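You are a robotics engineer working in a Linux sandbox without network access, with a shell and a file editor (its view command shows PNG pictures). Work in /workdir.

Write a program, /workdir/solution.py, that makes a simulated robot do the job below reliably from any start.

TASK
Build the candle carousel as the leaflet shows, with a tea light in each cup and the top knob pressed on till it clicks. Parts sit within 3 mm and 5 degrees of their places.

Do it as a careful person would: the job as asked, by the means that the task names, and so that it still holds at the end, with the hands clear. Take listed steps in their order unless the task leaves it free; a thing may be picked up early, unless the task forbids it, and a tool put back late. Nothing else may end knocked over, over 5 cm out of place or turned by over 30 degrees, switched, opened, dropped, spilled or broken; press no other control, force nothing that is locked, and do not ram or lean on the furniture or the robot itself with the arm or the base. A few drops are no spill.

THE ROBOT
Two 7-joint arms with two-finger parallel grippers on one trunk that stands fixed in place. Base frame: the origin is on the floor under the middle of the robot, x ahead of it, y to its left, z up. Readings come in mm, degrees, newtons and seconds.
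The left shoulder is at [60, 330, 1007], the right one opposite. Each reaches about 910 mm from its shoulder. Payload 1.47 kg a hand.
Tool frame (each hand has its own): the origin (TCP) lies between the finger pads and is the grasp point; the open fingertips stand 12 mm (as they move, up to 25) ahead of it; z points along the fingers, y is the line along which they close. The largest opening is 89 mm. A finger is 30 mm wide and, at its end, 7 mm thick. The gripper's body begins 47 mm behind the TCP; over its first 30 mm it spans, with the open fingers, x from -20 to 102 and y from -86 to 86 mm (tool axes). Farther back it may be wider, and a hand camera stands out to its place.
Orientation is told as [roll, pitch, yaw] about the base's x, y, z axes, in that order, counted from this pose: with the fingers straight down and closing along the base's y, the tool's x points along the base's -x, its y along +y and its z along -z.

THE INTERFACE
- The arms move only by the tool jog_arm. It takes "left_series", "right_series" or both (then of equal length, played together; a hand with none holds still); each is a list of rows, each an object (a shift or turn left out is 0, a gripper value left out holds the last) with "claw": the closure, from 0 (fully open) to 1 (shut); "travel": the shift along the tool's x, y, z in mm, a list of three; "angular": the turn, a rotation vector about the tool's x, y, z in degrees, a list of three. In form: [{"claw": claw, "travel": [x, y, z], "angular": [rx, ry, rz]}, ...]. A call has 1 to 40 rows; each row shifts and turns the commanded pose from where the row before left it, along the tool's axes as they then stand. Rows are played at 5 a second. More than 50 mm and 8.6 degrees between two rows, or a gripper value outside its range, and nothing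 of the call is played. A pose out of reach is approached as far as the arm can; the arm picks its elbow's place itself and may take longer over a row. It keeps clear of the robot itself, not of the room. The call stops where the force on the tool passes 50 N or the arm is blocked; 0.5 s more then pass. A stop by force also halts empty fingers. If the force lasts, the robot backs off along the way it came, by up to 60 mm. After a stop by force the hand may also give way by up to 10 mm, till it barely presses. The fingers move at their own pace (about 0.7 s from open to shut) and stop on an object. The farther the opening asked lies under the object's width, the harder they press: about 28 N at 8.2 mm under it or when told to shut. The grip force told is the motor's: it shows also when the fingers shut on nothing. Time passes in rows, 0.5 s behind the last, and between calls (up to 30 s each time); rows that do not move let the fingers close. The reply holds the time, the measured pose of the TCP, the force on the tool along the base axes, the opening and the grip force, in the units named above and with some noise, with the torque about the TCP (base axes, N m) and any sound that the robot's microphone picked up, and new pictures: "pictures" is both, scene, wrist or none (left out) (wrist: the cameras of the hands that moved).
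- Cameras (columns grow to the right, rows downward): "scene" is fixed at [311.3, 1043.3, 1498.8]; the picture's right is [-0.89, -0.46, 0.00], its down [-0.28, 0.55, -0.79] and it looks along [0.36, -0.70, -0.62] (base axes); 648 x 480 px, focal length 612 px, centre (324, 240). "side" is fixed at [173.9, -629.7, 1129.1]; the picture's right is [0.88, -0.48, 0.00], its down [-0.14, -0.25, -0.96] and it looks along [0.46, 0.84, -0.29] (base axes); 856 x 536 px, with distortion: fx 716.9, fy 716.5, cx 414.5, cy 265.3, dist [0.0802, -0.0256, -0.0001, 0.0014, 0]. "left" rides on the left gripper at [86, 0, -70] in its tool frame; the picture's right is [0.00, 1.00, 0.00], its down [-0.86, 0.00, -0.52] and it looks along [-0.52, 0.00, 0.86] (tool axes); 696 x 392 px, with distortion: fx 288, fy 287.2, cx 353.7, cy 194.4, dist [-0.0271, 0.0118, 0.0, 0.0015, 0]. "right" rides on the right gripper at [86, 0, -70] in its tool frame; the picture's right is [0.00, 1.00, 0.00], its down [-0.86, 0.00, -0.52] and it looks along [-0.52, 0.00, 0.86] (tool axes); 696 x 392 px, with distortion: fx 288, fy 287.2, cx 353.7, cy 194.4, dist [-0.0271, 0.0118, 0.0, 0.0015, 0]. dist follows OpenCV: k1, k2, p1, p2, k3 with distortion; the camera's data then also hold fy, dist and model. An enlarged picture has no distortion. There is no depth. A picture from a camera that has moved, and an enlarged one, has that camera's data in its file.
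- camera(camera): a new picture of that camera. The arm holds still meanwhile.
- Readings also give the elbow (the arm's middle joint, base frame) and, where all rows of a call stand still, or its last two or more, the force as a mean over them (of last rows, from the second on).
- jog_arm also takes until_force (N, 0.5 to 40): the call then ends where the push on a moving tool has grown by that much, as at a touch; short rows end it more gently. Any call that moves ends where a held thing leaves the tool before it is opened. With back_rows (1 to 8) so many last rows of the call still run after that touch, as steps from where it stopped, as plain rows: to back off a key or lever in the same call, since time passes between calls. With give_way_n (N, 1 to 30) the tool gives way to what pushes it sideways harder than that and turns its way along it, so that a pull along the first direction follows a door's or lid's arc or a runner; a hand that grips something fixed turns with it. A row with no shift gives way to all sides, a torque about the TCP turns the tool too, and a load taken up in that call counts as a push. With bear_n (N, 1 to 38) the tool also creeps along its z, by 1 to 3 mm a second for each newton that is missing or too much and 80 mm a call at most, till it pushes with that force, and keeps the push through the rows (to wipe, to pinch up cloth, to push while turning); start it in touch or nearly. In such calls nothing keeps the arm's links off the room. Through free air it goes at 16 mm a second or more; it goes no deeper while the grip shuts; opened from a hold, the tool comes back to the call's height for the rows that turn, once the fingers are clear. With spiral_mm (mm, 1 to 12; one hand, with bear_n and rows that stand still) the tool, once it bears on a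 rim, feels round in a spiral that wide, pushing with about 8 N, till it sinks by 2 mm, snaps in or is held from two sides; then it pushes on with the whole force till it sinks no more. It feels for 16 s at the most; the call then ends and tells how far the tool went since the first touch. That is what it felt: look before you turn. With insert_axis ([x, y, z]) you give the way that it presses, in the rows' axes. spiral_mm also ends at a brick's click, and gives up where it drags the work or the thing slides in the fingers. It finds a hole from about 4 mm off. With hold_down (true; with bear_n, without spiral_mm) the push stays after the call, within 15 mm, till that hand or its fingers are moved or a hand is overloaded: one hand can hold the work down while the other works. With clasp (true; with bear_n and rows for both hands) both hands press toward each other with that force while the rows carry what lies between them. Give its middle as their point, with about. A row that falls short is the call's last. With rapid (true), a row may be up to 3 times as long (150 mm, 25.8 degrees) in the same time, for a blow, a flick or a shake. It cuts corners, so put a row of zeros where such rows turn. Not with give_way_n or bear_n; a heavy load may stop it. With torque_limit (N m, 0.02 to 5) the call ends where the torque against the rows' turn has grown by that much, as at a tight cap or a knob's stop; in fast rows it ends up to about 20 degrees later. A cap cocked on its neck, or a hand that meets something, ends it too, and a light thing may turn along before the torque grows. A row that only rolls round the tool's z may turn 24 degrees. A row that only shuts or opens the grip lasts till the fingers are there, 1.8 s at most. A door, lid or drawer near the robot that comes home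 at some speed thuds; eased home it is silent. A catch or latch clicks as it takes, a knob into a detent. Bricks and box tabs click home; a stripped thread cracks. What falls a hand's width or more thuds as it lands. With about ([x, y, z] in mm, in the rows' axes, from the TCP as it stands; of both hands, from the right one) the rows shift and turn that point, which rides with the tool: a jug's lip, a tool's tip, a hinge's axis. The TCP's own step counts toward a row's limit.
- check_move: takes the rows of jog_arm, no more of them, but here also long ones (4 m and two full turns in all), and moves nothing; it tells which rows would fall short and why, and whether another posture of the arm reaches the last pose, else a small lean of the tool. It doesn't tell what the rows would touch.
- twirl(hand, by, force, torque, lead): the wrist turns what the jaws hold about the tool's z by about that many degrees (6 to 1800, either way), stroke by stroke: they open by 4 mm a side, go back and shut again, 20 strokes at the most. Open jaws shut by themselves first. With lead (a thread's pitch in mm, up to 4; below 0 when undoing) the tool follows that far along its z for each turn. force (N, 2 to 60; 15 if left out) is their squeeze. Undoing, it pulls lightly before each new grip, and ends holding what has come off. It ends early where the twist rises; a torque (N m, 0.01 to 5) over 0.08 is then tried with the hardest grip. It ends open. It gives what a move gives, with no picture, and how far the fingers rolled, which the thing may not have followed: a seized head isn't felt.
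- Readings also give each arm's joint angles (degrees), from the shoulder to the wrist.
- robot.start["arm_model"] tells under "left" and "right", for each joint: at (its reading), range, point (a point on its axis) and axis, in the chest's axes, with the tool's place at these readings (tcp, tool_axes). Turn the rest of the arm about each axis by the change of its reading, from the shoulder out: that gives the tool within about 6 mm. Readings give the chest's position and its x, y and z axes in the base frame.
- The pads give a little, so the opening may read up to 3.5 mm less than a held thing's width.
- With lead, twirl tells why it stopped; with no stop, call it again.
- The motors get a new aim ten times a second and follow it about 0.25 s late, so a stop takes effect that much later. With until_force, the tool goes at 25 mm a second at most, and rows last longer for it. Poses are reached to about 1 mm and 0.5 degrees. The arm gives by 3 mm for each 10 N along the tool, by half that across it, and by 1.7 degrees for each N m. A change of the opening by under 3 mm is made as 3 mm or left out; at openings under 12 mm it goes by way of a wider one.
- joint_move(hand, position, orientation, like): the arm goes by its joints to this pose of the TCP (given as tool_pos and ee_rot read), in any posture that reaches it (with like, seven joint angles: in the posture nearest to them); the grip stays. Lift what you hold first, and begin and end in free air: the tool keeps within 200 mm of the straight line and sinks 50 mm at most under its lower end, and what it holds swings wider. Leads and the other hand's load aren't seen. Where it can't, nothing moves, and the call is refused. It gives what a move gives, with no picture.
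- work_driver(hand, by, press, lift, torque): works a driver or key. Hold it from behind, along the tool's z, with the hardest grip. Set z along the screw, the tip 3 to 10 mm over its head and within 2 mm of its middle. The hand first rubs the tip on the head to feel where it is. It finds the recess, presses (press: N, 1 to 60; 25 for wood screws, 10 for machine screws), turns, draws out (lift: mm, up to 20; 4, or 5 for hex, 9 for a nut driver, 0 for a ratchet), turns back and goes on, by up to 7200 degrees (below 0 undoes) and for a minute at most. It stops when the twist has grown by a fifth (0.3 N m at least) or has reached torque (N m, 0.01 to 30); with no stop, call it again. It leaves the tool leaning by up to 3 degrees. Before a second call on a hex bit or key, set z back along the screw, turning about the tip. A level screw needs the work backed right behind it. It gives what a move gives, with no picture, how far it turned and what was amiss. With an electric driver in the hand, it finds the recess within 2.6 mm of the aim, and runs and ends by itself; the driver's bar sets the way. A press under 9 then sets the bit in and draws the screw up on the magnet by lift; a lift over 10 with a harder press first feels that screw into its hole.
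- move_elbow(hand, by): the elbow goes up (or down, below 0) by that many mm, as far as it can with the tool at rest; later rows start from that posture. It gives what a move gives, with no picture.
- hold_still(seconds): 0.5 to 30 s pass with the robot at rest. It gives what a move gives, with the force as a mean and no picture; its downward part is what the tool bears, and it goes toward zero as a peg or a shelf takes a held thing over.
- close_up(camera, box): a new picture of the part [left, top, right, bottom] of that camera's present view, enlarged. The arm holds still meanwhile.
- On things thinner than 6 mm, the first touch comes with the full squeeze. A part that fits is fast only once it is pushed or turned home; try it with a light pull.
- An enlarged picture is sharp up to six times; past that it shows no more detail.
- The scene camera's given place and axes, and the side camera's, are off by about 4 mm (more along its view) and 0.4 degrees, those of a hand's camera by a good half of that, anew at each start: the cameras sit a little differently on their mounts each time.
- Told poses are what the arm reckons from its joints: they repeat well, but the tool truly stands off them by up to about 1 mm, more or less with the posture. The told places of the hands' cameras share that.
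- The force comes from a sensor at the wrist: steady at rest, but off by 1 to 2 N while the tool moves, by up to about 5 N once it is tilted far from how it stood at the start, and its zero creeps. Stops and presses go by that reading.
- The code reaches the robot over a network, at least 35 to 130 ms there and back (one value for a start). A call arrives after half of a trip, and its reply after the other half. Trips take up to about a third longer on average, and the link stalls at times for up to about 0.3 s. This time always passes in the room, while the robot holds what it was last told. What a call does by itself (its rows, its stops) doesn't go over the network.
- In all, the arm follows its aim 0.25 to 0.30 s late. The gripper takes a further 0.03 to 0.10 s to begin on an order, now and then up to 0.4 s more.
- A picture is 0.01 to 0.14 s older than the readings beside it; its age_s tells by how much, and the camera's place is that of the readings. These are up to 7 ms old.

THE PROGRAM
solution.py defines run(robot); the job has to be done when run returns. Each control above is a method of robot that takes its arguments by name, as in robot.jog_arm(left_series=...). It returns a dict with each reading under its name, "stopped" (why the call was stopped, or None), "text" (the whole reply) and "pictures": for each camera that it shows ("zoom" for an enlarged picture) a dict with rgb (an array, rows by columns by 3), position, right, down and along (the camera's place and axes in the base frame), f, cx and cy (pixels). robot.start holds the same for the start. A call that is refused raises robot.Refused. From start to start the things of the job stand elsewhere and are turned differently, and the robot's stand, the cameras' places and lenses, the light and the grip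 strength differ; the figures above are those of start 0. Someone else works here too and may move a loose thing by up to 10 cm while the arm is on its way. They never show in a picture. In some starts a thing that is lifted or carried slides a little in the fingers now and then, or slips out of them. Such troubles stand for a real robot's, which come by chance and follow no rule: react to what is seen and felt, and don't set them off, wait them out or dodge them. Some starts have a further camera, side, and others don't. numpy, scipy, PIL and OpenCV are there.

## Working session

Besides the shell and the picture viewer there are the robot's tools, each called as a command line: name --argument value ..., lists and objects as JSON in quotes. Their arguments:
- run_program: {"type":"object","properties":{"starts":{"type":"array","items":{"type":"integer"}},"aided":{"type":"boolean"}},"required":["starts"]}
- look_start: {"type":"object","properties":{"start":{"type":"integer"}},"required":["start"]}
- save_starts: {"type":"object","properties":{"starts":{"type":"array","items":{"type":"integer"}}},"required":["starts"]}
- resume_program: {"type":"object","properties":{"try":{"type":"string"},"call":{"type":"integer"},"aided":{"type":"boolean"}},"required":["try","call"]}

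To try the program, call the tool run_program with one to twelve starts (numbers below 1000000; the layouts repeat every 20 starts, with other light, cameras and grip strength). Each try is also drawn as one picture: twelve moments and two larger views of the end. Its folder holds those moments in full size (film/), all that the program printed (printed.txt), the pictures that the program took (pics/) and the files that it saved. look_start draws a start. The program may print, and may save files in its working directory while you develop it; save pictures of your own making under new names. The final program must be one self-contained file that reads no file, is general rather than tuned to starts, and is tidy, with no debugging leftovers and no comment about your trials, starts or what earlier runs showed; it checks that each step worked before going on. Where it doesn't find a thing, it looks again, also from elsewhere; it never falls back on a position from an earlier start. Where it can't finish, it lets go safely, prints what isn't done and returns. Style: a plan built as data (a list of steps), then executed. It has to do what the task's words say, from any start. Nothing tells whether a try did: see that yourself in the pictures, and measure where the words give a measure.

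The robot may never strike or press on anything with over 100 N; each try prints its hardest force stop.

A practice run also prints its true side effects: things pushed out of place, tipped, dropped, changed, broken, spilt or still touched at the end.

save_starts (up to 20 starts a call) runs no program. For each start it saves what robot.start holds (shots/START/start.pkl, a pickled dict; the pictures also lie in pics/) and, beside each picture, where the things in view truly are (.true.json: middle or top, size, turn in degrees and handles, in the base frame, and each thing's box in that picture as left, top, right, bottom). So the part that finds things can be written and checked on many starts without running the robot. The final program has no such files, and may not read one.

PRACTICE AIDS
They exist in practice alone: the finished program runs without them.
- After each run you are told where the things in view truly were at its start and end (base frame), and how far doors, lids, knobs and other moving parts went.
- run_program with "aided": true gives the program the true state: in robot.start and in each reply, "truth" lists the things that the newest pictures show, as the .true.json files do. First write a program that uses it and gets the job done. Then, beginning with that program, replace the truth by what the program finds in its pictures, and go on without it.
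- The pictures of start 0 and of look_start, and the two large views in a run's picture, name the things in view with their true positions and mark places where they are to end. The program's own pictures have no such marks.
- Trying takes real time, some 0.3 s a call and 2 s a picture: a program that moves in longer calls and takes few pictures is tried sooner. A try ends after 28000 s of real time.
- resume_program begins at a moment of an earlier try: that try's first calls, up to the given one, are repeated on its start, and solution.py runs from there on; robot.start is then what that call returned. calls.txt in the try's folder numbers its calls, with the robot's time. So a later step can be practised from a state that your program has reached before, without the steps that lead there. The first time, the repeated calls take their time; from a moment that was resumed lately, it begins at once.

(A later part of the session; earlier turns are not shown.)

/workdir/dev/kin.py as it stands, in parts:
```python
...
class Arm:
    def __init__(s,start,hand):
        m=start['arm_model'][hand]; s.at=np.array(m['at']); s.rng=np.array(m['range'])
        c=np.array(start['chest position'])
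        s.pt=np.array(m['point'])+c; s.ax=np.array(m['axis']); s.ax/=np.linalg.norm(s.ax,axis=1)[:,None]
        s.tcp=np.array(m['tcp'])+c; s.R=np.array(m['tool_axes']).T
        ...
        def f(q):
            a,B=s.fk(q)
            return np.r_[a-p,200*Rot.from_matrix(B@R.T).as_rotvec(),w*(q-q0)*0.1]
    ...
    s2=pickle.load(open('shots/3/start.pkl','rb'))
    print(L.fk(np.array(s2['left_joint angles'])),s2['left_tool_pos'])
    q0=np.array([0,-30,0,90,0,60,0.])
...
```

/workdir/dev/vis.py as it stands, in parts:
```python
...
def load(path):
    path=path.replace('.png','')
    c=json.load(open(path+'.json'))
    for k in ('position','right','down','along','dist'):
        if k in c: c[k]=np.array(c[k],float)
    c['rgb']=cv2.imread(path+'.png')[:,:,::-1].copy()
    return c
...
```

View /tmp/m3.png

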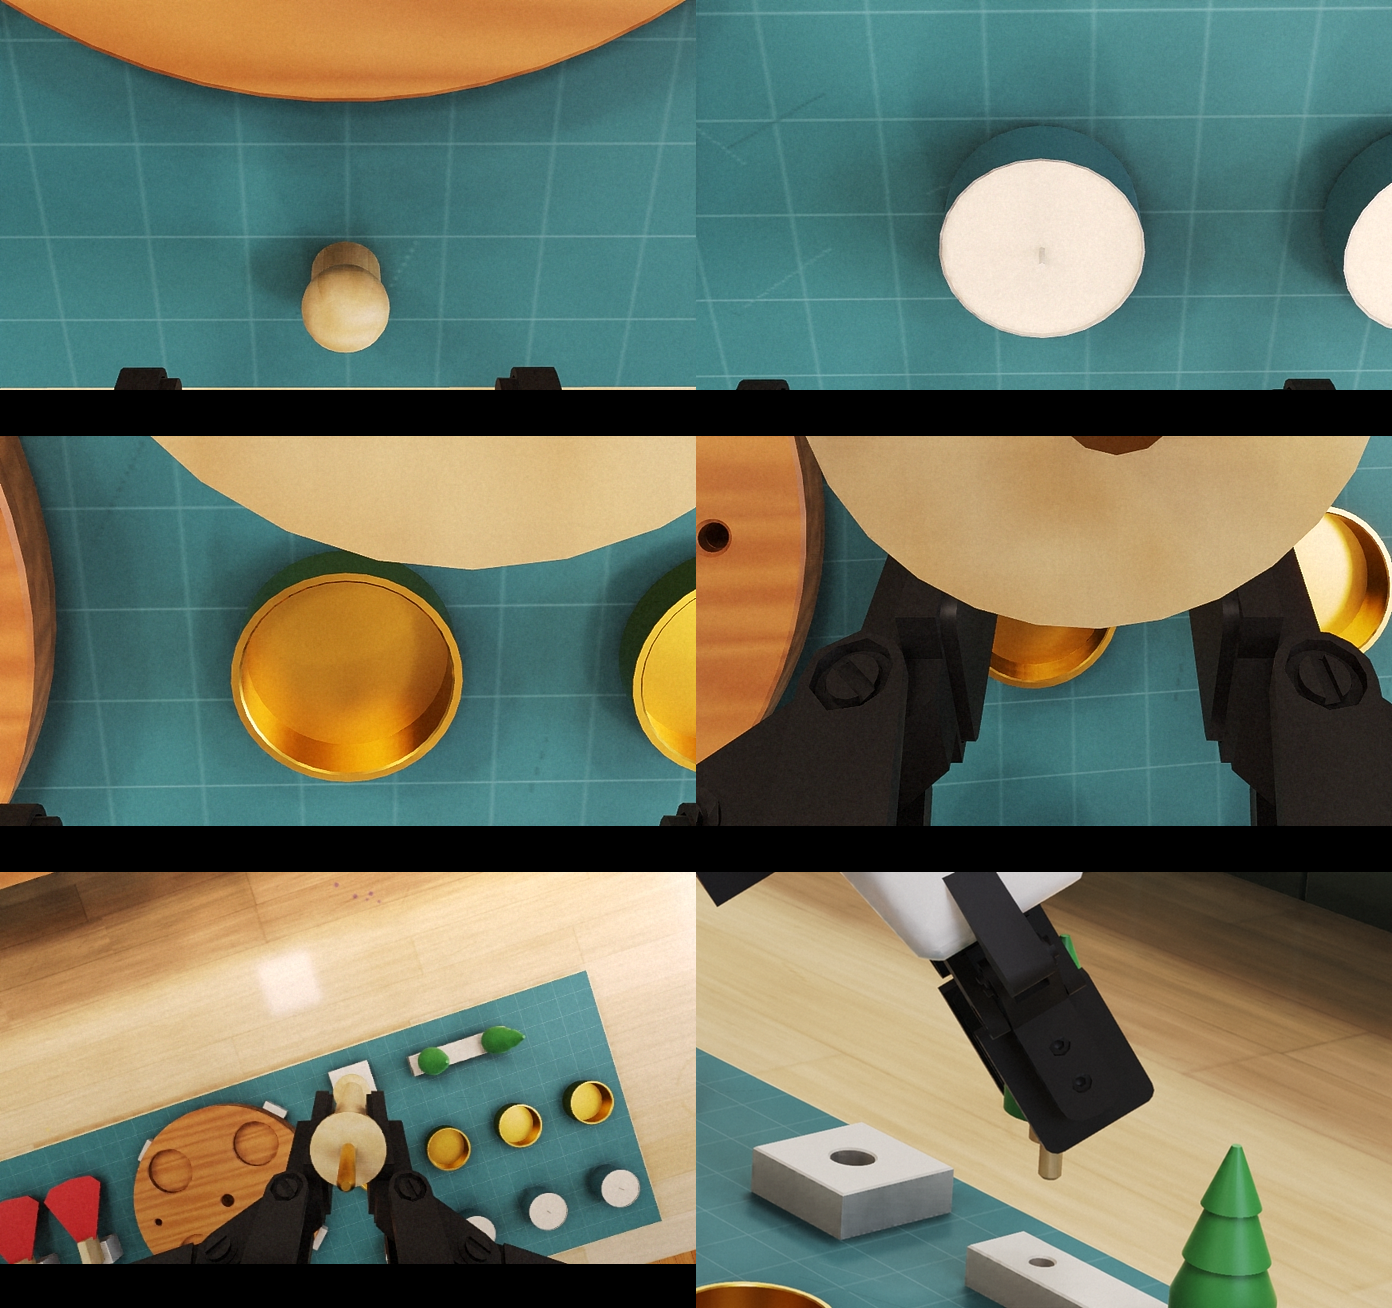

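```bash
cd /workdir && cat > dev/core.py <<'E'
"""Builds the candle carousel with the left arm, guided by the camera on that hand.

Lengths are in mm, angles in degrees. A frame is a 4 x 4 matrix. A hand pose is
[x, y, z, heading, tilt]: the hand's camera side faces the heading, and the fingers lean that
way by the tilt. The hand's own frame has x toward the camera and z up along the fingers.
"""
import itertools
from dataclasses import dataclass
from functools import cached_property

import cv2
import numpy as np
from scipy import ndimage
from scipy.sparse.csgraph import dijkstra
from scipy.spatial.transform import Rotation


class Setback(Exception):
    """A step did not work as meant; it may be tried again."""


# ---------------------------------------------------------------------------- geometry

def frame(x=0.0, y=0.0, z=0.0, yaw=0.0, pitch=0.0, roll=0.0):
    (cy, cp, cr), (sy, sp, sr) = (f(np.radians([yaw, pitch, roll])) for f in (np.cos, np.sin))
    return np.array([[cy * cp, cy * sp * sr - sy * cr, cy * sp * cr + sy * sr, x],
                     [sy * cp, sy * sp * sr + cy * cr, sy * sp * cr - cy * sr, y],
                     [-sp, cp * sr, cp * cr, z],
                     [0.0, 0.0, 0.0, 1.0]])


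def apply(matrix, points):
    return np.asarray(points) @ matrix[:3, :3].T + matrix[:3, 3]


inverse = np.linalg.inv
norm = np.linalg.norm


def wrap(angle, period=360.0):
    return (angle + period / 2) % period - period / 2


def yaw_of(matrix):
    return np.degrees(np.arctan2(matrix[1, 0], matrix[0, 0]))


def lean_of(matrix):
    return np.degrees(np.arccos(np.clip(matrix[2, 2], -1, 1)))


def upright(matrix, yaw=None):
    return frame(*matrix[:3, 3], yaw_of(matrix) if yaw is None else yaw)


def hand_frame(pose):
    return frame(*pose[:4], -pose[4])


def shifted(pose, ahead=0.0, left=0.0, up=0.0):
    """The hand pose moved level along and across its heading, and up."""
    return np.r_[apply(frame(*pose[:4]), [ahead, left, up]), pose[3:]]


def slab(x0, x1, y0, y1, z0, z1, radius=0.0):
    """An upright prism with rounded corners: middle, half sizes, corner radius."""
    low, high = np.array([x0, y0, z0], float), np.array([x1, y1, z1], float)
    return np.r_[(low + high) / 2, abs(high - low) / 2, radius]


def disc(radius, z0, z1):
    return slab(-radius, radius, -radius, radius, z0, z1, radius)


def distance(prisms, points):
    """Signed distance of each point from each prism."""
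    radius = prisms[:, 6]
    x, y, z = (abs(points[:, None, i] - prisms[:, i]) - prisms[:, 3 + i] for i in range(3))
    x, y = x + radius, y + radius
    side = np.hypot(np.maximum(x, 0), np.maximum(y, 0)) + np.minimum(np.maximum(x, y), 0) - radius
    return np.hypot(np.maximum(side, 0), np.maximum(z, 0)) + np.minimum(np.maximum(side, z), 0)


def outline(prism, count=32):
    """Points round the prism's lower and upper edge."""
    angle = (np.arange(count) + 0.5) * 2 * np.pi / count
    way = np.c_[np.cos(angle), np.sin(angle)]
    ring = np.sign(way) * (prism[3:5] - prism[6]) + way * prism[6]
    return np.vstack([np.c_[ring, np.full(count, z)] for z in (-prism[5], prism[5])]) + prism[:3]


def skin(prism):
    """Points spread over the prism's sides and top."""
    spacing = 4.0 + prism[3:5].min() / 15
    grid = np.meshgrid(*(np.linspace(-h, h, 2 + int(2 * h / spacing)) for h in prism[3:6]))
    points = np.stack(grid, -1).reshape(-1, 3)
    core = np.clip(points[:, :2], prism[6] - prism[3:5], prism[3:5] - prism[6])
    out = points[:, :2] - core
    length = norm(out, axis=1, keepdims=True)
    points[:, :2] = core + out * np.minimum(1, prism[6] / np.maximum(length, 1e-9))
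    side = distance(np.r_[0, 0, 0, prism[3:5], np.inf, prism[6]][None], points)[:, 0]
    keep = (side > -0.01) | (points[:, 2] > prism[5] - 0.01)
    return points[keep & (length[:, 0] < prism[6] + spacing)] + prism[:3]


# ---------------------------------------------------------------------------- the kit

@dataclass(frozen=True, eq=False)
class Kind:
    """A kind of part. Its origin lies on its axis, in the face that it is seated on."""
    name: str
    count: int
    shape: tuple            # prisms that enclose it
    period: float = 0.0     # turn after which it looks the same; 0 for a round part
    width: float = 0.0      # where the pads take it
    pad_low: float = 0.0    # height of the pads' lowest point
    pad_x: float = 0.0      # where its axis crosses the tip of a tilted pad
    gape: float = 0.0       # how much wider the fingers stand as they come and go
    tilts: tuple = ()       # the hand's tilts that suit it, best first
    depth: float = 0.0      # how far it sinks into or over its seat
    tip: float = 0.0        # height of the end that enters first

    @cached_property
    def prisms(self):
        return np.array(self.shape)

    @cached_property
    def points(self):
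        return np.vstack([skin(prism) for prism in self.shape])

    @property
    def top(self):
        return (self.prisms[:, 2] + self.prisms[:, 5]).max()


LEVEL = (0, 4, 8, 12, 16, 20, 24, 28)
BASE = Kind("base", 1, (disc(95, -18, 0),), period=180)
POST = Kind("post", 1, (disc(6, -12, 0), disc(15, 0, 10), disc(8.8, 10, 146), disc(11, 146, 155),
                        disc(2, 155, 179)),
            width=15, pad_low=103, pad_x=0.5, gape=28, tilts=(26, 30), depth=12, tip=-12)
TREE = Kind("tree", 2, (disc(3, -11, 0), disc(6, 0, 7), disc(13, 7, 24), disc(10.5, 24, 38),
                        disc(7, 38, 48), disc(3.5, 48, 56)),
            width=26, pad_low=3.5, pad_x=-6, gape=16, tilts=(28, 32, 24, 36), depth=11, tip=-11)
CUP = Kind("cup", 4, (disc(21.5, 0, 13),),
           width=42.5, pad_low=5.5, pad_x=-7, gape=18, tilts=LEVEL, depth=4)
LIGHT = Kind("tea light", 4, (disc(19, 0, 16),),
             width=37.6, pad_low=9.5, pad_x=-7, gape=18, tilts=LEVEL, depth=12)
HUB = Kind("hub", 1, (disc(40.5, 0, 14),), period=60,
           width=81, pad_low=-2, gape=8, tilts=(16, 12, 20, 8, 24, 4, 0), depth=24)
BLADE = Kind("blade", 6, (slab(-5, 5, -2, 2, -12, 0), slab(-7, 22, -4, 4, 0, 14),
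                          slab(22, 45, -11, 11, -1, 15), slab(45, 83, -18, 18, -6, 20, 8)),
             period=360, width=8, pad_low=2.5, pad_x=-1, gape=16, tilts=LEVEL, depth=12, tip=-12)
KNOB = Kind("knob", 1, (disc(7, 0, 7), disc(8.5, 7, 22.5)),
            width=17, pad_low=8.5, gape=18, tilts=LEVEL, depth=10)
KINDS = (BASE, POST, TREE, CUP, LIGHT, HUB, BLADE, KNOB)


@dataclass(eq=False)
class Thing:
    """A part in the room. Once it has a host, its place is given in the host's frame."""
    kind: Kind
    place: np.ndarray
    host: "Thing" = None
    seat: int = None

    @property
    def pose(self):
        return self.place if self.host is None else self.host.pose @ self.place

    @property
    def position(self):
        return self.pose[:3, 3]

    def put(self, pose):
        self.place = pose if self.host is None else inverse(self.host.pose) @ pose


# ---------------------------------------------------------------------------- the hand

FULL_OPENING = 88.8
TOOL_TO_HAND = np.diag([1.0, -1.0, -1.0, 1.0])
READING_ZERO = np.diag([-1.0, 1.0, -1.0])
HOUSING = (slab(-27, 27, -50, 50, 47, 70, 13), slab(-31, 31, -50, 50, 70, 95, 17),
           slab(-34, 34, -49, 49, 95, 118, 24), slab(-37.5, 37.5, -48, 48, 118, 150, 32),
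           disc(37.5, 150, 185), slab(-10, 10, -52, 52, 150, 180),
           slab(-120, 46, -46, 46, 185, 290, 46), slab(-57, -32, -17, 17, 82, 120),
           slab(30, 60, -7, 7, 104, 130), slab(58, 82, -7, 7, 88, 114),
           slab(74, 109, -14, 14, 66, 102))


def fingertip(width):
    """How far the fingertips stand ahead of the TCP at this opening."""
    return np.sqrt(55.0 ** 2 - (width / 2 - 8.9) ** 2) - 30.04


def fingers(width):
    tip, half = -fingertip(width), width / 2
    one = np.array([slab(-16, 16, half, half + 7, tip, tip + 40),
                    slab(-8, 8, half + 7, half + 13, tip + 8, tip + 40),
                    slab(-15, 15, half, half + 30, tip + 40, tip + 66),
                    slab(-7, 7, half, min(half + 51, 86), 38, 80)])
    return np.vstack([one, one * [1, -1, 1, 1, 1, 1, 1]])


def grip_for(kind, tilt):
    """The upright part's frame in the frame of a hand that holds it at this tilt."""
    corner = 4.0
    cross = kind.pad_x if kind.period else kind.pad_x * min(1.0, tilt / 12)
    height = kind.pad_low + corner + (16 - corner + cross) * np.sin(np.radians(tilt))
    return frame(cross, 0, corner - fingertip(kind.width), pitch=tilt) @ frame(z=-height)


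class Reach:
    """Which hand poses the left arm takes with its elbow up and its wrist well bent."""
    UPPER_ARM, FOREARM, FOREARM_SLANT = 297.7, 351.2, 12.75
    WRIST_BACK, WRIST_OFFSET, ROLL_RANGE, LEAST_BEND = 247.0, 76.0, 160.0, 8.0

    def __init__(self, start):
        point = start["arm_model"]["left"]["point"][1]
        self.shoulder = np.array(start["chest position"]) + point @ np.array(start["chest axes"])

    def bearing(self, position):
        return np.degrees(np.arctan2(*(position[:2] - self.shoulder[:2])[::-1]))

    def pose_of(self, matrix):
        bearing = self.bearing(matrix[:3, 3])
        return np.r_[matrix[:3, 3], bearing + wrap(yaw_of(matrix) - bearing),
                     np.degrees(np.arcsin(matrix[2, 0]))]

    def spare(self, pose):
        """How far the pose lies within the arm's stretch, wrist bend and roll."""
        back = hand_frame(pose)[:3, 2]
        wrist = pose[:3] + self.WRIST_BACK * back - self.shoulder
        across = wrist - (wrist @ back) * back
        wrist = wrist - self.WRIST_OFFSET * across / norm(across)
        span = norm(wrist)
        cosine = (self.FOREARM ** 2 + span ** 2 - self.UPPER_ARM ** 2) / (2 * self.FOREARM * span)
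        slope = np.degrees(np.arccos(np.clip(cosine, -1, 1)) - np.arcsin(wrist[2] / span))
        roll = pose[3] - self.bearing(pose)
        bend = 90 - slope - self.FOREARM_SLANT - pose[4] * np.cos(np.radians(roll))
        return min(self.UPPER_ARM + self.FOREARM - span, 3 * (bend - self.LEAST_BEND),
                   3 * (self.ROLL_RANGE - abs(roll)))


class Space:
    """The room that the hand, at one opening and with its load, has among the things."""
    ROOMY, HORIZON = 14.0, 40.0

    def __init__(self, reach, things, width, load=None):
        self.reach = reach
        self.points = np.vstack([apply(thing.pose, thing.kind.points) for thing in things])
        self.bodies = [(np.vstack([fingers(width), HOUSING]), np.eye(4))]
        if load is not None:
            self.bodies.append((load.kind.prisms, load.place))

    def clearance(self, pose, horizon=ROOMY):
        least = horizon
        for prisms, place in self.bodies:
            points = apply(inverse(hand_frame(pose) @ place), self.points)
            low = (prisms[:, :3] - prisms[:, 3:6]).min(0) - horizon
            high = (prisms[:, :3] + prisms[:, 3:6]).max(0) + horizon
            points = points[((points > low) & (points < high)).all(1)]
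            least = distance(prisms, points).min(initial=least)
        return least

    def ease(self, poses):
        """The least room along these poses, to the things and to the limits of the arm."""
        least = min(self.ROOMY, *(2.0 + self.reach.spare(pose) for pose in poses))
        return least if least < 2 else min(least, *(self.clearance(pose) for pose in poses))

    @staticmethod
    def sweep(a, b):
        """The farthest that a point of the hand travels between two poses."""
        step = abs(b - a)
        return norm(step[..., :3], axis=-1) + 2.0 * step[..., 3] + 3.5 * step[..., 4]

    def is_free(self, a, b, margin):
        length, done = max(self.sweep(a, b), 1.0), 0.0
        while done < length:
            pose = a + (b - a) * done / length
            room = self.clearance(pose, self.HORIZON) - margin
            if room < 0 or (done > 0 and self.reach.spare(pose) < -1):
                return False
            done += max(room, 5.0)
        return True

    def route(self, start, goal):
        """Legs (pose, margin) of the shortest free way, by places above and short of its ends."""
        nodes = [start, goal]
        for end, up, back, tilt in itertools.product((start, goal), (0, 30, 70, 130, 200),
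                                                     (0, 60, 130), (0, 16)):
            inward = frame(yaw=self.reach.bearing(end))[:3, 0]
            node = end + np.r_[[0, 0, up] - back * inward, 0, tilt]
            if (up or back or tilt) and node[4] <= 34 and self.ease([node]) >= self.ROOMY:
                nodes.append(node)
        nodes = np.array(nodes)
        margins = np.full(len(nodes), self.ROOMY - 1)
        margins[:2] = [self.clearance(pose) - 1 for pose in (start, goal)]
        cost = self.sweep(nodes[:, None], nodes[None]) + 80.0
        cost *= 1 + (self.ROOMY - np.minimum(margins[:, None], margins)) / self.ROOMY
        proven = set()
        while True:
            length, before = dijkstra(cost, indices=1, return_predecessors=True)
            if np.isinf(length[0]):
                raise Setback("no free way for the hand")
            way = [0]
            while way[-1] != 1:
                way.append(before[way[-1]])
            legs = [(i, j, min(margins[i], margins[j])) for i, j in zip(way, way[1:])]
            for i, j, margin in legs:
                if (i, j) not in proven and not self.is_free(nodes[i], nodes[j], margin):
                    cost[i, j] = cost[j, i] = np.inf
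                    break
                proven.add((i, j))
            else:
                return [(nodes[j], margin) for _, j, margin in legs]


class Arm:
    """The left arm. Rows are relative, so it keeps track of the pose that it has commanded."""
    MOST_ROWS = 40

    def __init__(self, robot):
        self.robot = robot
        self.reach = Reach(robot.start)
        self.read(robot.start)
        self.aim, self.readings = self.measured, 1

    def read(self, reply):
        turn = Rotation.from_euler("xyz", reply["left_ee_rot"], degrees=True).as_matrix()
        tool = frame(*reply["left_tool_pos"])
        tool[:3, :3] = turn @ READING_ZERO
        self.measured = tool @ TOOL_TO_HAND
        self.width = reply["left_width"]
        self.force = np.array(reply["left_ft_force"])
        self.reply = reply

    @property
    def pose(self):
        return self.reach.pose_of(self.aim)

    @property
    def height(self):
        return self.measured[2, 3]

    def unfold(self, pose):
        """Goes to the pose by the joints, into a posture with the wrist's roll in mid range."""
        turn = Rotation.from_matrix((hand_frame(pose) @ TOOL_TO_HAND)[:3, :3] @ READING_ZERO)
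        self.read(self.robot.joint_move(hand="left", position=pose[:3].tolist(),
                                        orientation=turn.as_euler("xyz", degrees=True).tolist(),
                                        like=[0, 0, 0, 120, 0, 40, 0]))
        self.aim, self.readings = self.measured, 1

    def jog(self, rows, **options):
        """Plays the rows and tells why they ended early, if they did."""
        self.read(self.robot.jog_arm(left_series=rows, **options))
        short = [key for key in self.reply if "out of reach" in key]
        return self.reply["stopped"] or (short[0] if short else None)

    def play(self, poses, width=None, **options):
        """Commands one row for each pose."""
        rows, aim = [], self.aim
        for pose in poses:
            step = TOOL_TO_HAND @ inverse(aim) @ hand_frame(pose) @ TOOL_TO_HAND
            turn = Rotation.from_matrix(step[:3, :3]).as_rotvec(degrees=True)
            rows.append({"travel": step[:3, 3].tolist(), "angular": turn.tolist()})
            aim = hand_frame(pose)
        if width is not None:
            rows[0]["claw"] = self.closure(width)
        stop = self.jog(rows, **options)
        self.aim = aim
        return stop

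    def move(self, goal, stride=26.0, width=None):
        """A straight, eased move through free air."""
        start = self.pose
        step = goal - start
        count = int(max(norm(step[:3]) / stride, norm(step[3:]) / min(5.4, stride / 3))) + 1
        share = np.arange(1, count + 1) / count
        poses = start + step * (share ** 2 * (3 - 2 * share))[:, None]
        for first in range(0, count, self.MOST_ROWS):
            stop = self.play(poses[first:first + self.MOST_ROWS], width)
            if stop:
                self.aim, self.readings = self.measured, 1
                raise Setback(stop)
        self.readings += 1
        gain = max(0.2, 1 / self.readings)
        error = inverse(self.aim) @ self.measured
        turn = Rotation.from_matrix(error[:3, :3]).as_rotvec(degrees=True)
        self.aim = self.aim @ frame(*gain * error[:3, 3], *gain * turn[::-1])

    def lower(self, height, force, stride):
        """Goes straight down to this height, or till it meets the force; tells if it met it."""
        start = self.pose
        count = min(int(abs(start[2] - height) / stride) + 1, self.MOST_ROWS)
        poses = np.linspace(start, np.r_[start[:2], height, start[3:]], count + 1)[1:]
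        stop = self.play(poses, until_force=force)
        if stop:
            self.aim[2, 3], self.readings = self.height, 0
            if "as much as was asked" not in stop:
                self.aim = self.measured
                raise Setback(stop)
        return bool(stop)

    @staticmethod
    def closure(width):
        return float(np.clip(1 - width / 89.5, 0, 1))

    def grip(self, width):
        self.jog([{"claw": self.closure(width)}])
E
cat > /tmp/t1.py <<'E'
import pickle,time
exec(open('dev/core.py').read())
np.set_printoptions(precision=1,suppress=True,linewidth=170)
st=pickle.load(open('shots/0/start.pkl','rb'))
reach=Reach(st); print(reach.shoulder,[ (k.name,len(k.points)) for k in KINDS])
T=lambda k,*a,**kw:Thing(k,frame(*a,**kw))
base=T(BASE,725,250,744); post=T(POST,725,250,744); trees=[T(TREE,725,y,744) for y in(176,324)]
def table(kind,pos,things,rise,azs=range(-60,61,8)):
    print(kind.name,pos); print('    ',' '.join('%4d'%a for a in azs))
    sp=Space(reach,things,kind.width+kind.gape)
    for t in sorted(kind.tilts):
        out=[]
        for az in azs:
            p=reach.pose_of(frame(*pos,az)@inverse(grip_for(kind,t)))
            out.append('%4d'%max(-9,sp.ease([shifted(p,up=u) for u in (0,rise/2,rise)])))
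        print('%4d'%t,' '.join(out))
t=time.time()
table(POST,(725,250,744),[T(CUP,705,100,726)],90)
table(POST,(795,95,740),[T(CUP,705,100,726)],90)
table(TREE,(795,-47,738),[post],60)
table(TREE,(725,324,744),[post],60);table(TREE,(725,176,744),[post],60)
for xy in((770,295),(770,205),(680,295),(680,205)): table(CUP,(*xy,740),[post]+trees,30)
for y in (25,-50,-125): table(CUP,(705,y,726),[post]+trees,50)
table(LIGHT,(615,-125,726),[post]+trees,50);table(LIGHT,(615,100,726),[post]+trees,50)
print(time.time()-t)
E
python3 /tmp/t1.py
```

```text
[  60.   330.1 1007.1] [('base', 468), ('post', 805), ('tree', 392), ('cup', 173), ('tea light', 205), ('hub', 316), ('blade', 496), ('knob', 146)]
post (725, 250, 744)
      -60  -52  -44  -36  -28  -20  -12   -4    4   12   20   28   36   44   52   60
  26   14   14   14   14   14   14   14   14   14   14   14   14   14   14   14   14
  30   14   14   14   14   14   14   14   14   14   14   14   14   14   14   14   14
post (795, 95, 740)
      -60  -52  -44  -36  -28  -20  -12   -4    4   12   20   28   36   44   52   60
  26   14   14   14   14   14   14   14   14   14   14   14   10   -2   -9   -9   -9
  30   14   14   14   14   14   14   14   14   14   14   14   14    6   -9   -9   -9
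tree (795, -47, 738)
      -60  -52  -44  -36  -28  -20  -12   -4    4   12   20   28   36   44   52   60
  24   -9   -9   -7   -4   -3   -4   -7   -9   -9   -9   -9   -9   -9   -9   -9   -9
  28   -8    0    5    8    9    9    6    0   -6   -9   -9   -9   -9   -9   -9   -9
  32    2   11   14   14   14   14   14   12    4   -5   -9   -9   -9   -9   -9   -9
  36   11   14   14   14   14   14   14   14   14    2   -9   -9   -9   -9   -9   -9
tree (725, 324, 744)
      -60  -52  -44  -36  -28  -20  -12   -4    4   12   20   28   36   44   52   60
  24   12   14   14   14   14   14   14    8    0   -6   -6   -6   -5   -6   -9   -9
  28   12   14   14   14   10    2   -3   -6   -5   -2   -6   -6   -6   -7   -9   -9
  32   14   14   14    4   -8   -9   -9   -9   -9   -9   -9   -6   -6   -7   -9   -9
  36   14   14    4   -9   -9   -9   -9   -9   -9   -9   -9   -9   -9   -7   -9   -9
tree (725, 176, 744)
      -60  -52  -44  -36  -28  -20  -12   -4    4   12   20   28   36   44   52   60
  24   -9   -9   -6   -5   -6   -6   -6    0    8   14   14   14   14   14   14   12
  28   -9   -9   -7   -6   -6    1    0    2    7   14   14   14   14   14   14   12
  32   -9   -9   -7   -7   -9   -9   -9   -9   -9   -4    7   14   14   14   14   14
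  36   -9    1   -9   -9   -9   -9   -9   -9   -9   -9   -9    5   14   14   14   14
cup (770, 295, 740)
      -60  -52  -44  -36  -28  -20  -12   -4    4   12   20   28   36   44   52   60
   0   -3   -6   -6   -6   -3    0    1    3    6    6    0   -4   -5   -6   -9   -9
   4   -3   -5   -6   -6   -3   -2   -2   -1    0    0    0   -6   -9   -9   -9   -9
   8   -3   -5   -6   -6   -5   -2   -4   -5   -6   -6   -5   -8   -9   -9   -9   -9
  12   -3   -5   -6   -6   -6   -2   -5   -8   -9   -9   -9   -9   -9   -9   -9   -9
  16    0   -5   -5   -6   -7   -6   -6   -9   -9   -9   -9   -9   -9   -9   -9   -9
  20    0   -2   -5   -6   -8   -6   -6   -9   -9   -9   -9   -9   -9   -9   -9   -9
  24    3   -2   -5   -6   -8   -8   -6   -9   -9   -9   -9   -9   -9   -9   -9   -9
  28    1    0   -3   -6   -8   -9   -8   -9   -9   -9   -9   -9   -9   -9   -9   -9
cup (770, 205, 740)
      -60  -52  -44  -36  -28  -20  -12   -4    4   12   20   28   36   44   52   60
   0   -9   -9   -6   -5   -4    0    4    4    3    1    0   -3   -6   -6   -6   -3
   4   -9   -9   -9   -9   -6    0    0    0   -1   -2   -2   -3   -6   -6   -5   -3
   8   -9   -9   -9   -9   -8   -5   -6   -6   -5   -4   -2   -5   -6   -6   -5   -3
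  12   -9   -9   -9   -9   -9   -9   -9   -9   -8   -5   -2   -6   -6   -6   -5   -3
  16   -9   -9   -9   -9   -9   -9   -9   -9   -9   -6   -6   -7   -6   -5   -5    0
  20   -9   -9   -9   -9   -9   -9   -9   -9   -9   -6   -6   -8   -6   -5   -2    0
  24   -9   -9   -9   -9   -9   -9   -9   -9   -9   -6   -8   -8   -6   -5   -2    3
  28   -9   -9   -9   -9   -9   -9   -9   -9   -9   -8   -9   -8   -6   -3    0    1
cup (680, 295, 740)
      -60  -52  -44  -36  -28  -20  -12   -4    4   12   20   28   36   44   52   60
   0   -9   -9   -6   -6    0    4    8    6    3    1    0   -3   -6   -6   -6   -3
   4   -9   -9   -6   -6   -1    2    6   11    8    5    2   -3   -5   -6   -6   -5
   8   -9   -9   -9   -8   -4    0    4    9    8    6    4   -2   -5   -6   -6   -6
  12   -9   -9   -9   -9   -5    0    2    7    6    5    4   -2   -5   -6   -6   -6
  16   -9   -9   -9   -9   -6    0    3    7    7    5    6    0   -3   -5   -6   -7
  20   -8   -9   -9   -9   -6    0    3    8    8    6    7    2   -2   -4   -6   -7
  24   -7   -9   -9   -9   -6    0    0   -1    0    3    8    5   -1   -4   -5   -7
  28   -5   -6   -6    1   -8   -9   -9   -9   -9   -9   -9    0    1   -2   -5   -7
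cup (680, 205, 740)
      -60  -52  -44  -36  -28  -20  -12   -4    4   12   20   28   36   44   52   60
   0   -3   -6   -6   -6   -3    0    1    3    6    8    4    0   -6   -6   -9   -9
   4   -5   -6   -6   -5   -3    2    5    8   11    6    2   -1   -6   -6   -9   -9
   8   -6   -6   -6   -5   -2    4    6    8    9    4    0   -4   -8   -9   -9   -9
  12   -6   -6   -6   -5   -2    4    5    6    7    2    0   -5   -9   -9   -9   -9
  16   -7   -6   -5   -3    0    6    5    7    7    3    0   -6   -9   -9   -9   -9
  20   -7   -6   -4   -2    2    7    6    8    8    3    0   -6   -9   -9   -9   -8
  24   -7   -5   -4   -1    5    4    2    3    7    3    0   -6   -9   -9   -9   -7
  28   -7   -5   -2   -5   -9   -9   -9   -9   -9   -6    1   -3   -6   -6   -6   -5
cup (705, 25, 726)
      -60  -52  -44  -36  -28  -20  -12   -4    4   12   20   28   36   44   52   60
   0   11   11   11   11   11   11   11   11   11   11   11   11   11   11   11   11
   4   14   14   14   14   14   14   14   14   14   14   14   14   14   14   14   12
   8   14   14   14   14   14   14   14   14   14   14   14   14   14   14   14   13
  12   14   14   14   14   14   14   14   14   14   14   14   14   14   14   14   14
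  16   14   14   14   14   14   14   14   14   14   14   14   14   14   14   14   14
  20   14   14   14   14   14   14   14   14   14   14   14   14   14   14   14   14
  24   14   14   14   14   14   14   14   14   14   14   14   14   14   14   14   13
  28   14   14   14   11    9    9   13   14   14   14   14   14   14   14   14   12
cup (705, -50, 726)
      -60  -52  -44  -36  -28  -20  -12   -4    4   12   20   28   36   44   52   60
   0   -9   -9   -9   -9   -9   -9   -9   -9   -9   -9   -9   -9   -9   -9   -9   -9
   4   -9   -8   -7   -6   -6   -7   -7   -8   -9   -9   -9   -9   -9   -9   -9   -9
   8    4    6    8    8    9    8    7    5    3    0   -2   -6   -9   -9   -9   -9
  12   14   14   14   14   14   14   14   14   14   11    6    1   -4   -9   -9   -9
  16   14   14   14   14   14   14   14   14   14   14   14    9    1   -7   -9   -9
  20   14   14   14   14   14   14   14   14   14   14   14   14    6   -4   -9   -9
  24   14   14   14   14   14   14   14   14   14   14   14   14   11   -1   -9   -9
  28   14   14   14   14   14   14   14   14   14   14   14   14   14    0   -9   -9
cup (705, -125, 726)
      -60  -52  -44  -36  -28  -20  -12   -4    4   12   20   28   36   44   52   60
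   0   -9   -9   -9   -9   -9   -9   -9   -9   -9   -9   -9   -9   -9   -9   -9   -9
   4   -9   -9   -9   -9   -9   -9   -9   -9   -9   -9   -9   -9   -9   -9   -9   -9
   8   -9   -9   -9   -9   -9   -9   -9   -9   -9   -9   -9   -9   -9   -9   -9   -9
  12   -9   -9   -9   -9   -9   -9   -9   -9   -9   -9   -9   -9   -9   -9   -9   -9
  16   -5   -2    0    0    0   -1   -4   -8   -9   -9   -9   -9   -9   -9   -9   -9
  20    8   12   14   14   14   13    9    4   -2   -9   -9   -9   -9   -9   -9   -9
  24   14   14   14   14   14   14   14   14    8    0   -9   -9   -9   -9   -9   -9
  28   14   14   14   14   14   14   14   14   14    8   -4   -9   -9   -9   -9   -9
tea light (615, -125, 726)
      -60  -52  -44  -36  -28  -20  -12   -4    4   12   20   28   36   44   52   60
   0    7    7    7    7    7    7    7    7    7    7    7    7    7    7    7    7
   4   14   14   14   14   14   14   14   14   14   14   14   13   11    8    6    4
   8   14   14   14   14   14   14   14   14   14   14   14   14   14   10    5    1
  12   14   14   14   14   14   14   14   14   14   14   14   14   14   11    4   -2
  16   14   14   14   14   14   14   14   14   14   14   14   14   14   12    2   -6
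  20   14   14   14   14   14   14   14   14   14   14   14   14   14   12    0   -9
  24   14   14   14   14   14   14   14   14   14   14   14   14   14   12   -1   -9
  28   14   14   12   12   14   14   14   14   14   14   14   14   14   12   -4   -9
tea light (615, 100, 726)
      -60  -52  -44  -36  -28  -20  -12   -4    4   12   20   28   36   44   52   60
   0   14   14   14   14   14   14   14   14   14   14   14   14   14   14   14   14
   4   14   14   14   14   14   14   14   14   14   14   14   14   14   14   14   14
   8   14   14   14   14   14   14   14   14   14   14   14   14   14   14   14   14
  12   14   14   14   14   14   14   14   14   14   14   14   14   14   14   14   14
  16   14   14   14   14   14   14   14   14   14   14   14   14   14   14   14   14
  20   14   14   14   12   10    9   11   14   14   14   14   14   14   14   14   14
  24   14    4   -2   -8   -9   -9   -9   -4    1   10   14   14   14   14   14   14
  28   -2   -9   -9   -9   -9   -9   -9   -9   -9   -6    5   14   14   14   14   14
2.211179733276367
```

```bash
cd /workdir && sed -i '/^t=time.time()/,$d' /tmp/t1.py && cat >> /tmp/t1.py <<'E'
for xy in((770,295),(770,205),(680,295)): table(CUP,(*xy,740),[post]+trees,30,range(-160,161,10))
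E
python3 /tmp/t1.py | sed 's/  -[0-9]/   ./g'
```

```text
[  60.   330.1 1007.1] [('base', 468), ('post', 805), ('tree', 392), ('cup', 173), ('tea light', 205), ('hub', 316), ('blade', 496), ('knob', 146)]
cup (770, 295, 740)
      .60 -150 -140 -130 -120 -110 -100   .0   .0   .0   .0   .0   .0   .0   .0   .0    0   10   20   30   40   50   60   70   80   90  100  110  120  130  140  150  160
   0    4    .    .    .    .    .    .    2    1    0    .    .    .    .    0    1    5    7    0    .    .    .    .    .    .    2    1    0    .    .    .    .    .
   4    0    0    .    .    .    .    .    3    5    2    .    .    .    .    .    .    0    0    0    .    .    .    .    .    0    0    .    .    .    .    1    0    .
   8    .    .    .    .    0    .    .    4    6    4    .    .    .    .    .    .    .    .    .    .    .    .    .    .    .    .    .    1    .    .    .    .    .
  12    .    .    .    .    .    .    .    4    5    4    .    .    .    .    .    .    .    .    .    .    .    .    .    .    .    .    .    .    .    .    .    .    .
  16    .    .    .    .    .    .    .    1    5    6    0    .    .    .    .    .    .    .    .    .    .    .    .    .    .    .    .    .    .    .    .    .    .
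  20    .    .    .    .    .    .    0    .    5    6    0    .    .    .    .    .    .    .    .    .    .    .    .    .    .    .    .    .    .    .    .    .    .
  24    .    .    .    .    .    .    .    .    2    4    3    .    .    .    .    .    .    .    .    .    .    .    .    .    .    .    .    .    .    .    .    .    .
  28    .    .    .    .    .    .    .    .    .    2    1    .    .    .    .    .    .    .    .    .    .    .    .    .    .    0    .    .    .    .    .    .    .
cup (770, 205, 740)
      .60 -150 -140 -130 -120 -110 -100   .0   .0   .0   .0   .0   .0   .0   .0   .0    0   10   20   30   40   50   60   70   80   90  100  110  120  130  140  150  160
   0    0    .    .    .    .    0    1    2    .    .    .    .    .    .    0    4    4    1    0    .    .    .    .    0    1    2    .    .    .    .    .    .    .
   4    .    .    .    .    .    1    .    0    0    .    .    .    .    .    0    0    0    .    .    .    .    .    .    2    4    1    .    .    .    .    .    .    .
   8    .    .    .    .    .    .    .    .    .    .    .    .    .    .    .    .    .    .    .    .    .    .    .    4    4    .    .    .    .    .    .    .    .
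  12    .    .    .    .    .    .    .    .    .    .    .    .    .    .    .    .    .    .    .    .    .    .    .    4    3    .    .    .    .    .    .    .    .
  16    .    .    .    .    .    .    1    .    .    .    .    .    .    .    .    .    .    .    .    .    .    .    0    6    1    .    .    .    .    .    .    .    .
  20    .    .    .    .    .    .    0    .    .    .    .    .    .    .    .    .    .    .    .    .    .    .    0    6    0    .    .    .    .    .    .    .    .
  24    .    .    .    .    .    .    .    .    .    .    .    .    .    .    .    .    .    .    .    .    .    .    3    4    .    .    .    .    .    .    .    .    .
  28    .    .    .    .    .    .    .    .    .    .    .    .    .    .    .    .    .    .    .    .    .    .    1    2    .    .    .    .    .    .    .    .    .
cup (680, 295, 740)
      .60 -150 -140 -130 -120 -110 -100   .0   .0   .0   .0   .0   .0   .0   .0   .0    0   10   20   30   40   50   60   70   80   90  100  110  120  130  140  150  160
   0    0    .    .    .    .    0    1    2    .    .    .    .    .    .    4    7    5    1    0    .    .    .    .    0    1    2    .    .    .    .    .    .    .
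   4    .    .    .    .    .    2    5    3    .    .    .    .    .    .    2    8   10    5    2    .    .    .    .    .    .    0    0    .    .    .    .    .    .
   8    .    .    .    .    .    4    6    4    .    .    .    .    .    .    0    5   10    6    4    .    .    .    .    .    .    .    .    .    .    .    .    .    .
  12    .    .    .    .    .    4    5    4    .    .    .    .    .    .    0    3    8    5    4    .    .    .    .    .    .    .    .    .    .    .    .    .    .
  16    .    .    .    .    0    6    5    1    .    .    .    .    .    .    0    4    9    5    6    0    .    .    .    .    .    .    .    .    .    .    .    .    .
  20    .    .    .    .    0    6    5    .    .    .    .    .    .    .    0    4   10    7    7    0    .    .    .    .    .    .    .    .    .    .    .    .    .
  24    .    .    .    .    3    4    2    .    .    .    .    .    .    .    0    0    .    2    8    3    .    .    .    .    .    .    .    .    .    .    .    .    .
  28    .    .    .    .    1    2    .    .    .    .    .    .    .    .    .    .    .    .    .    1    .    .    .    .    .    .    .    .    .    .    0    .    .
```

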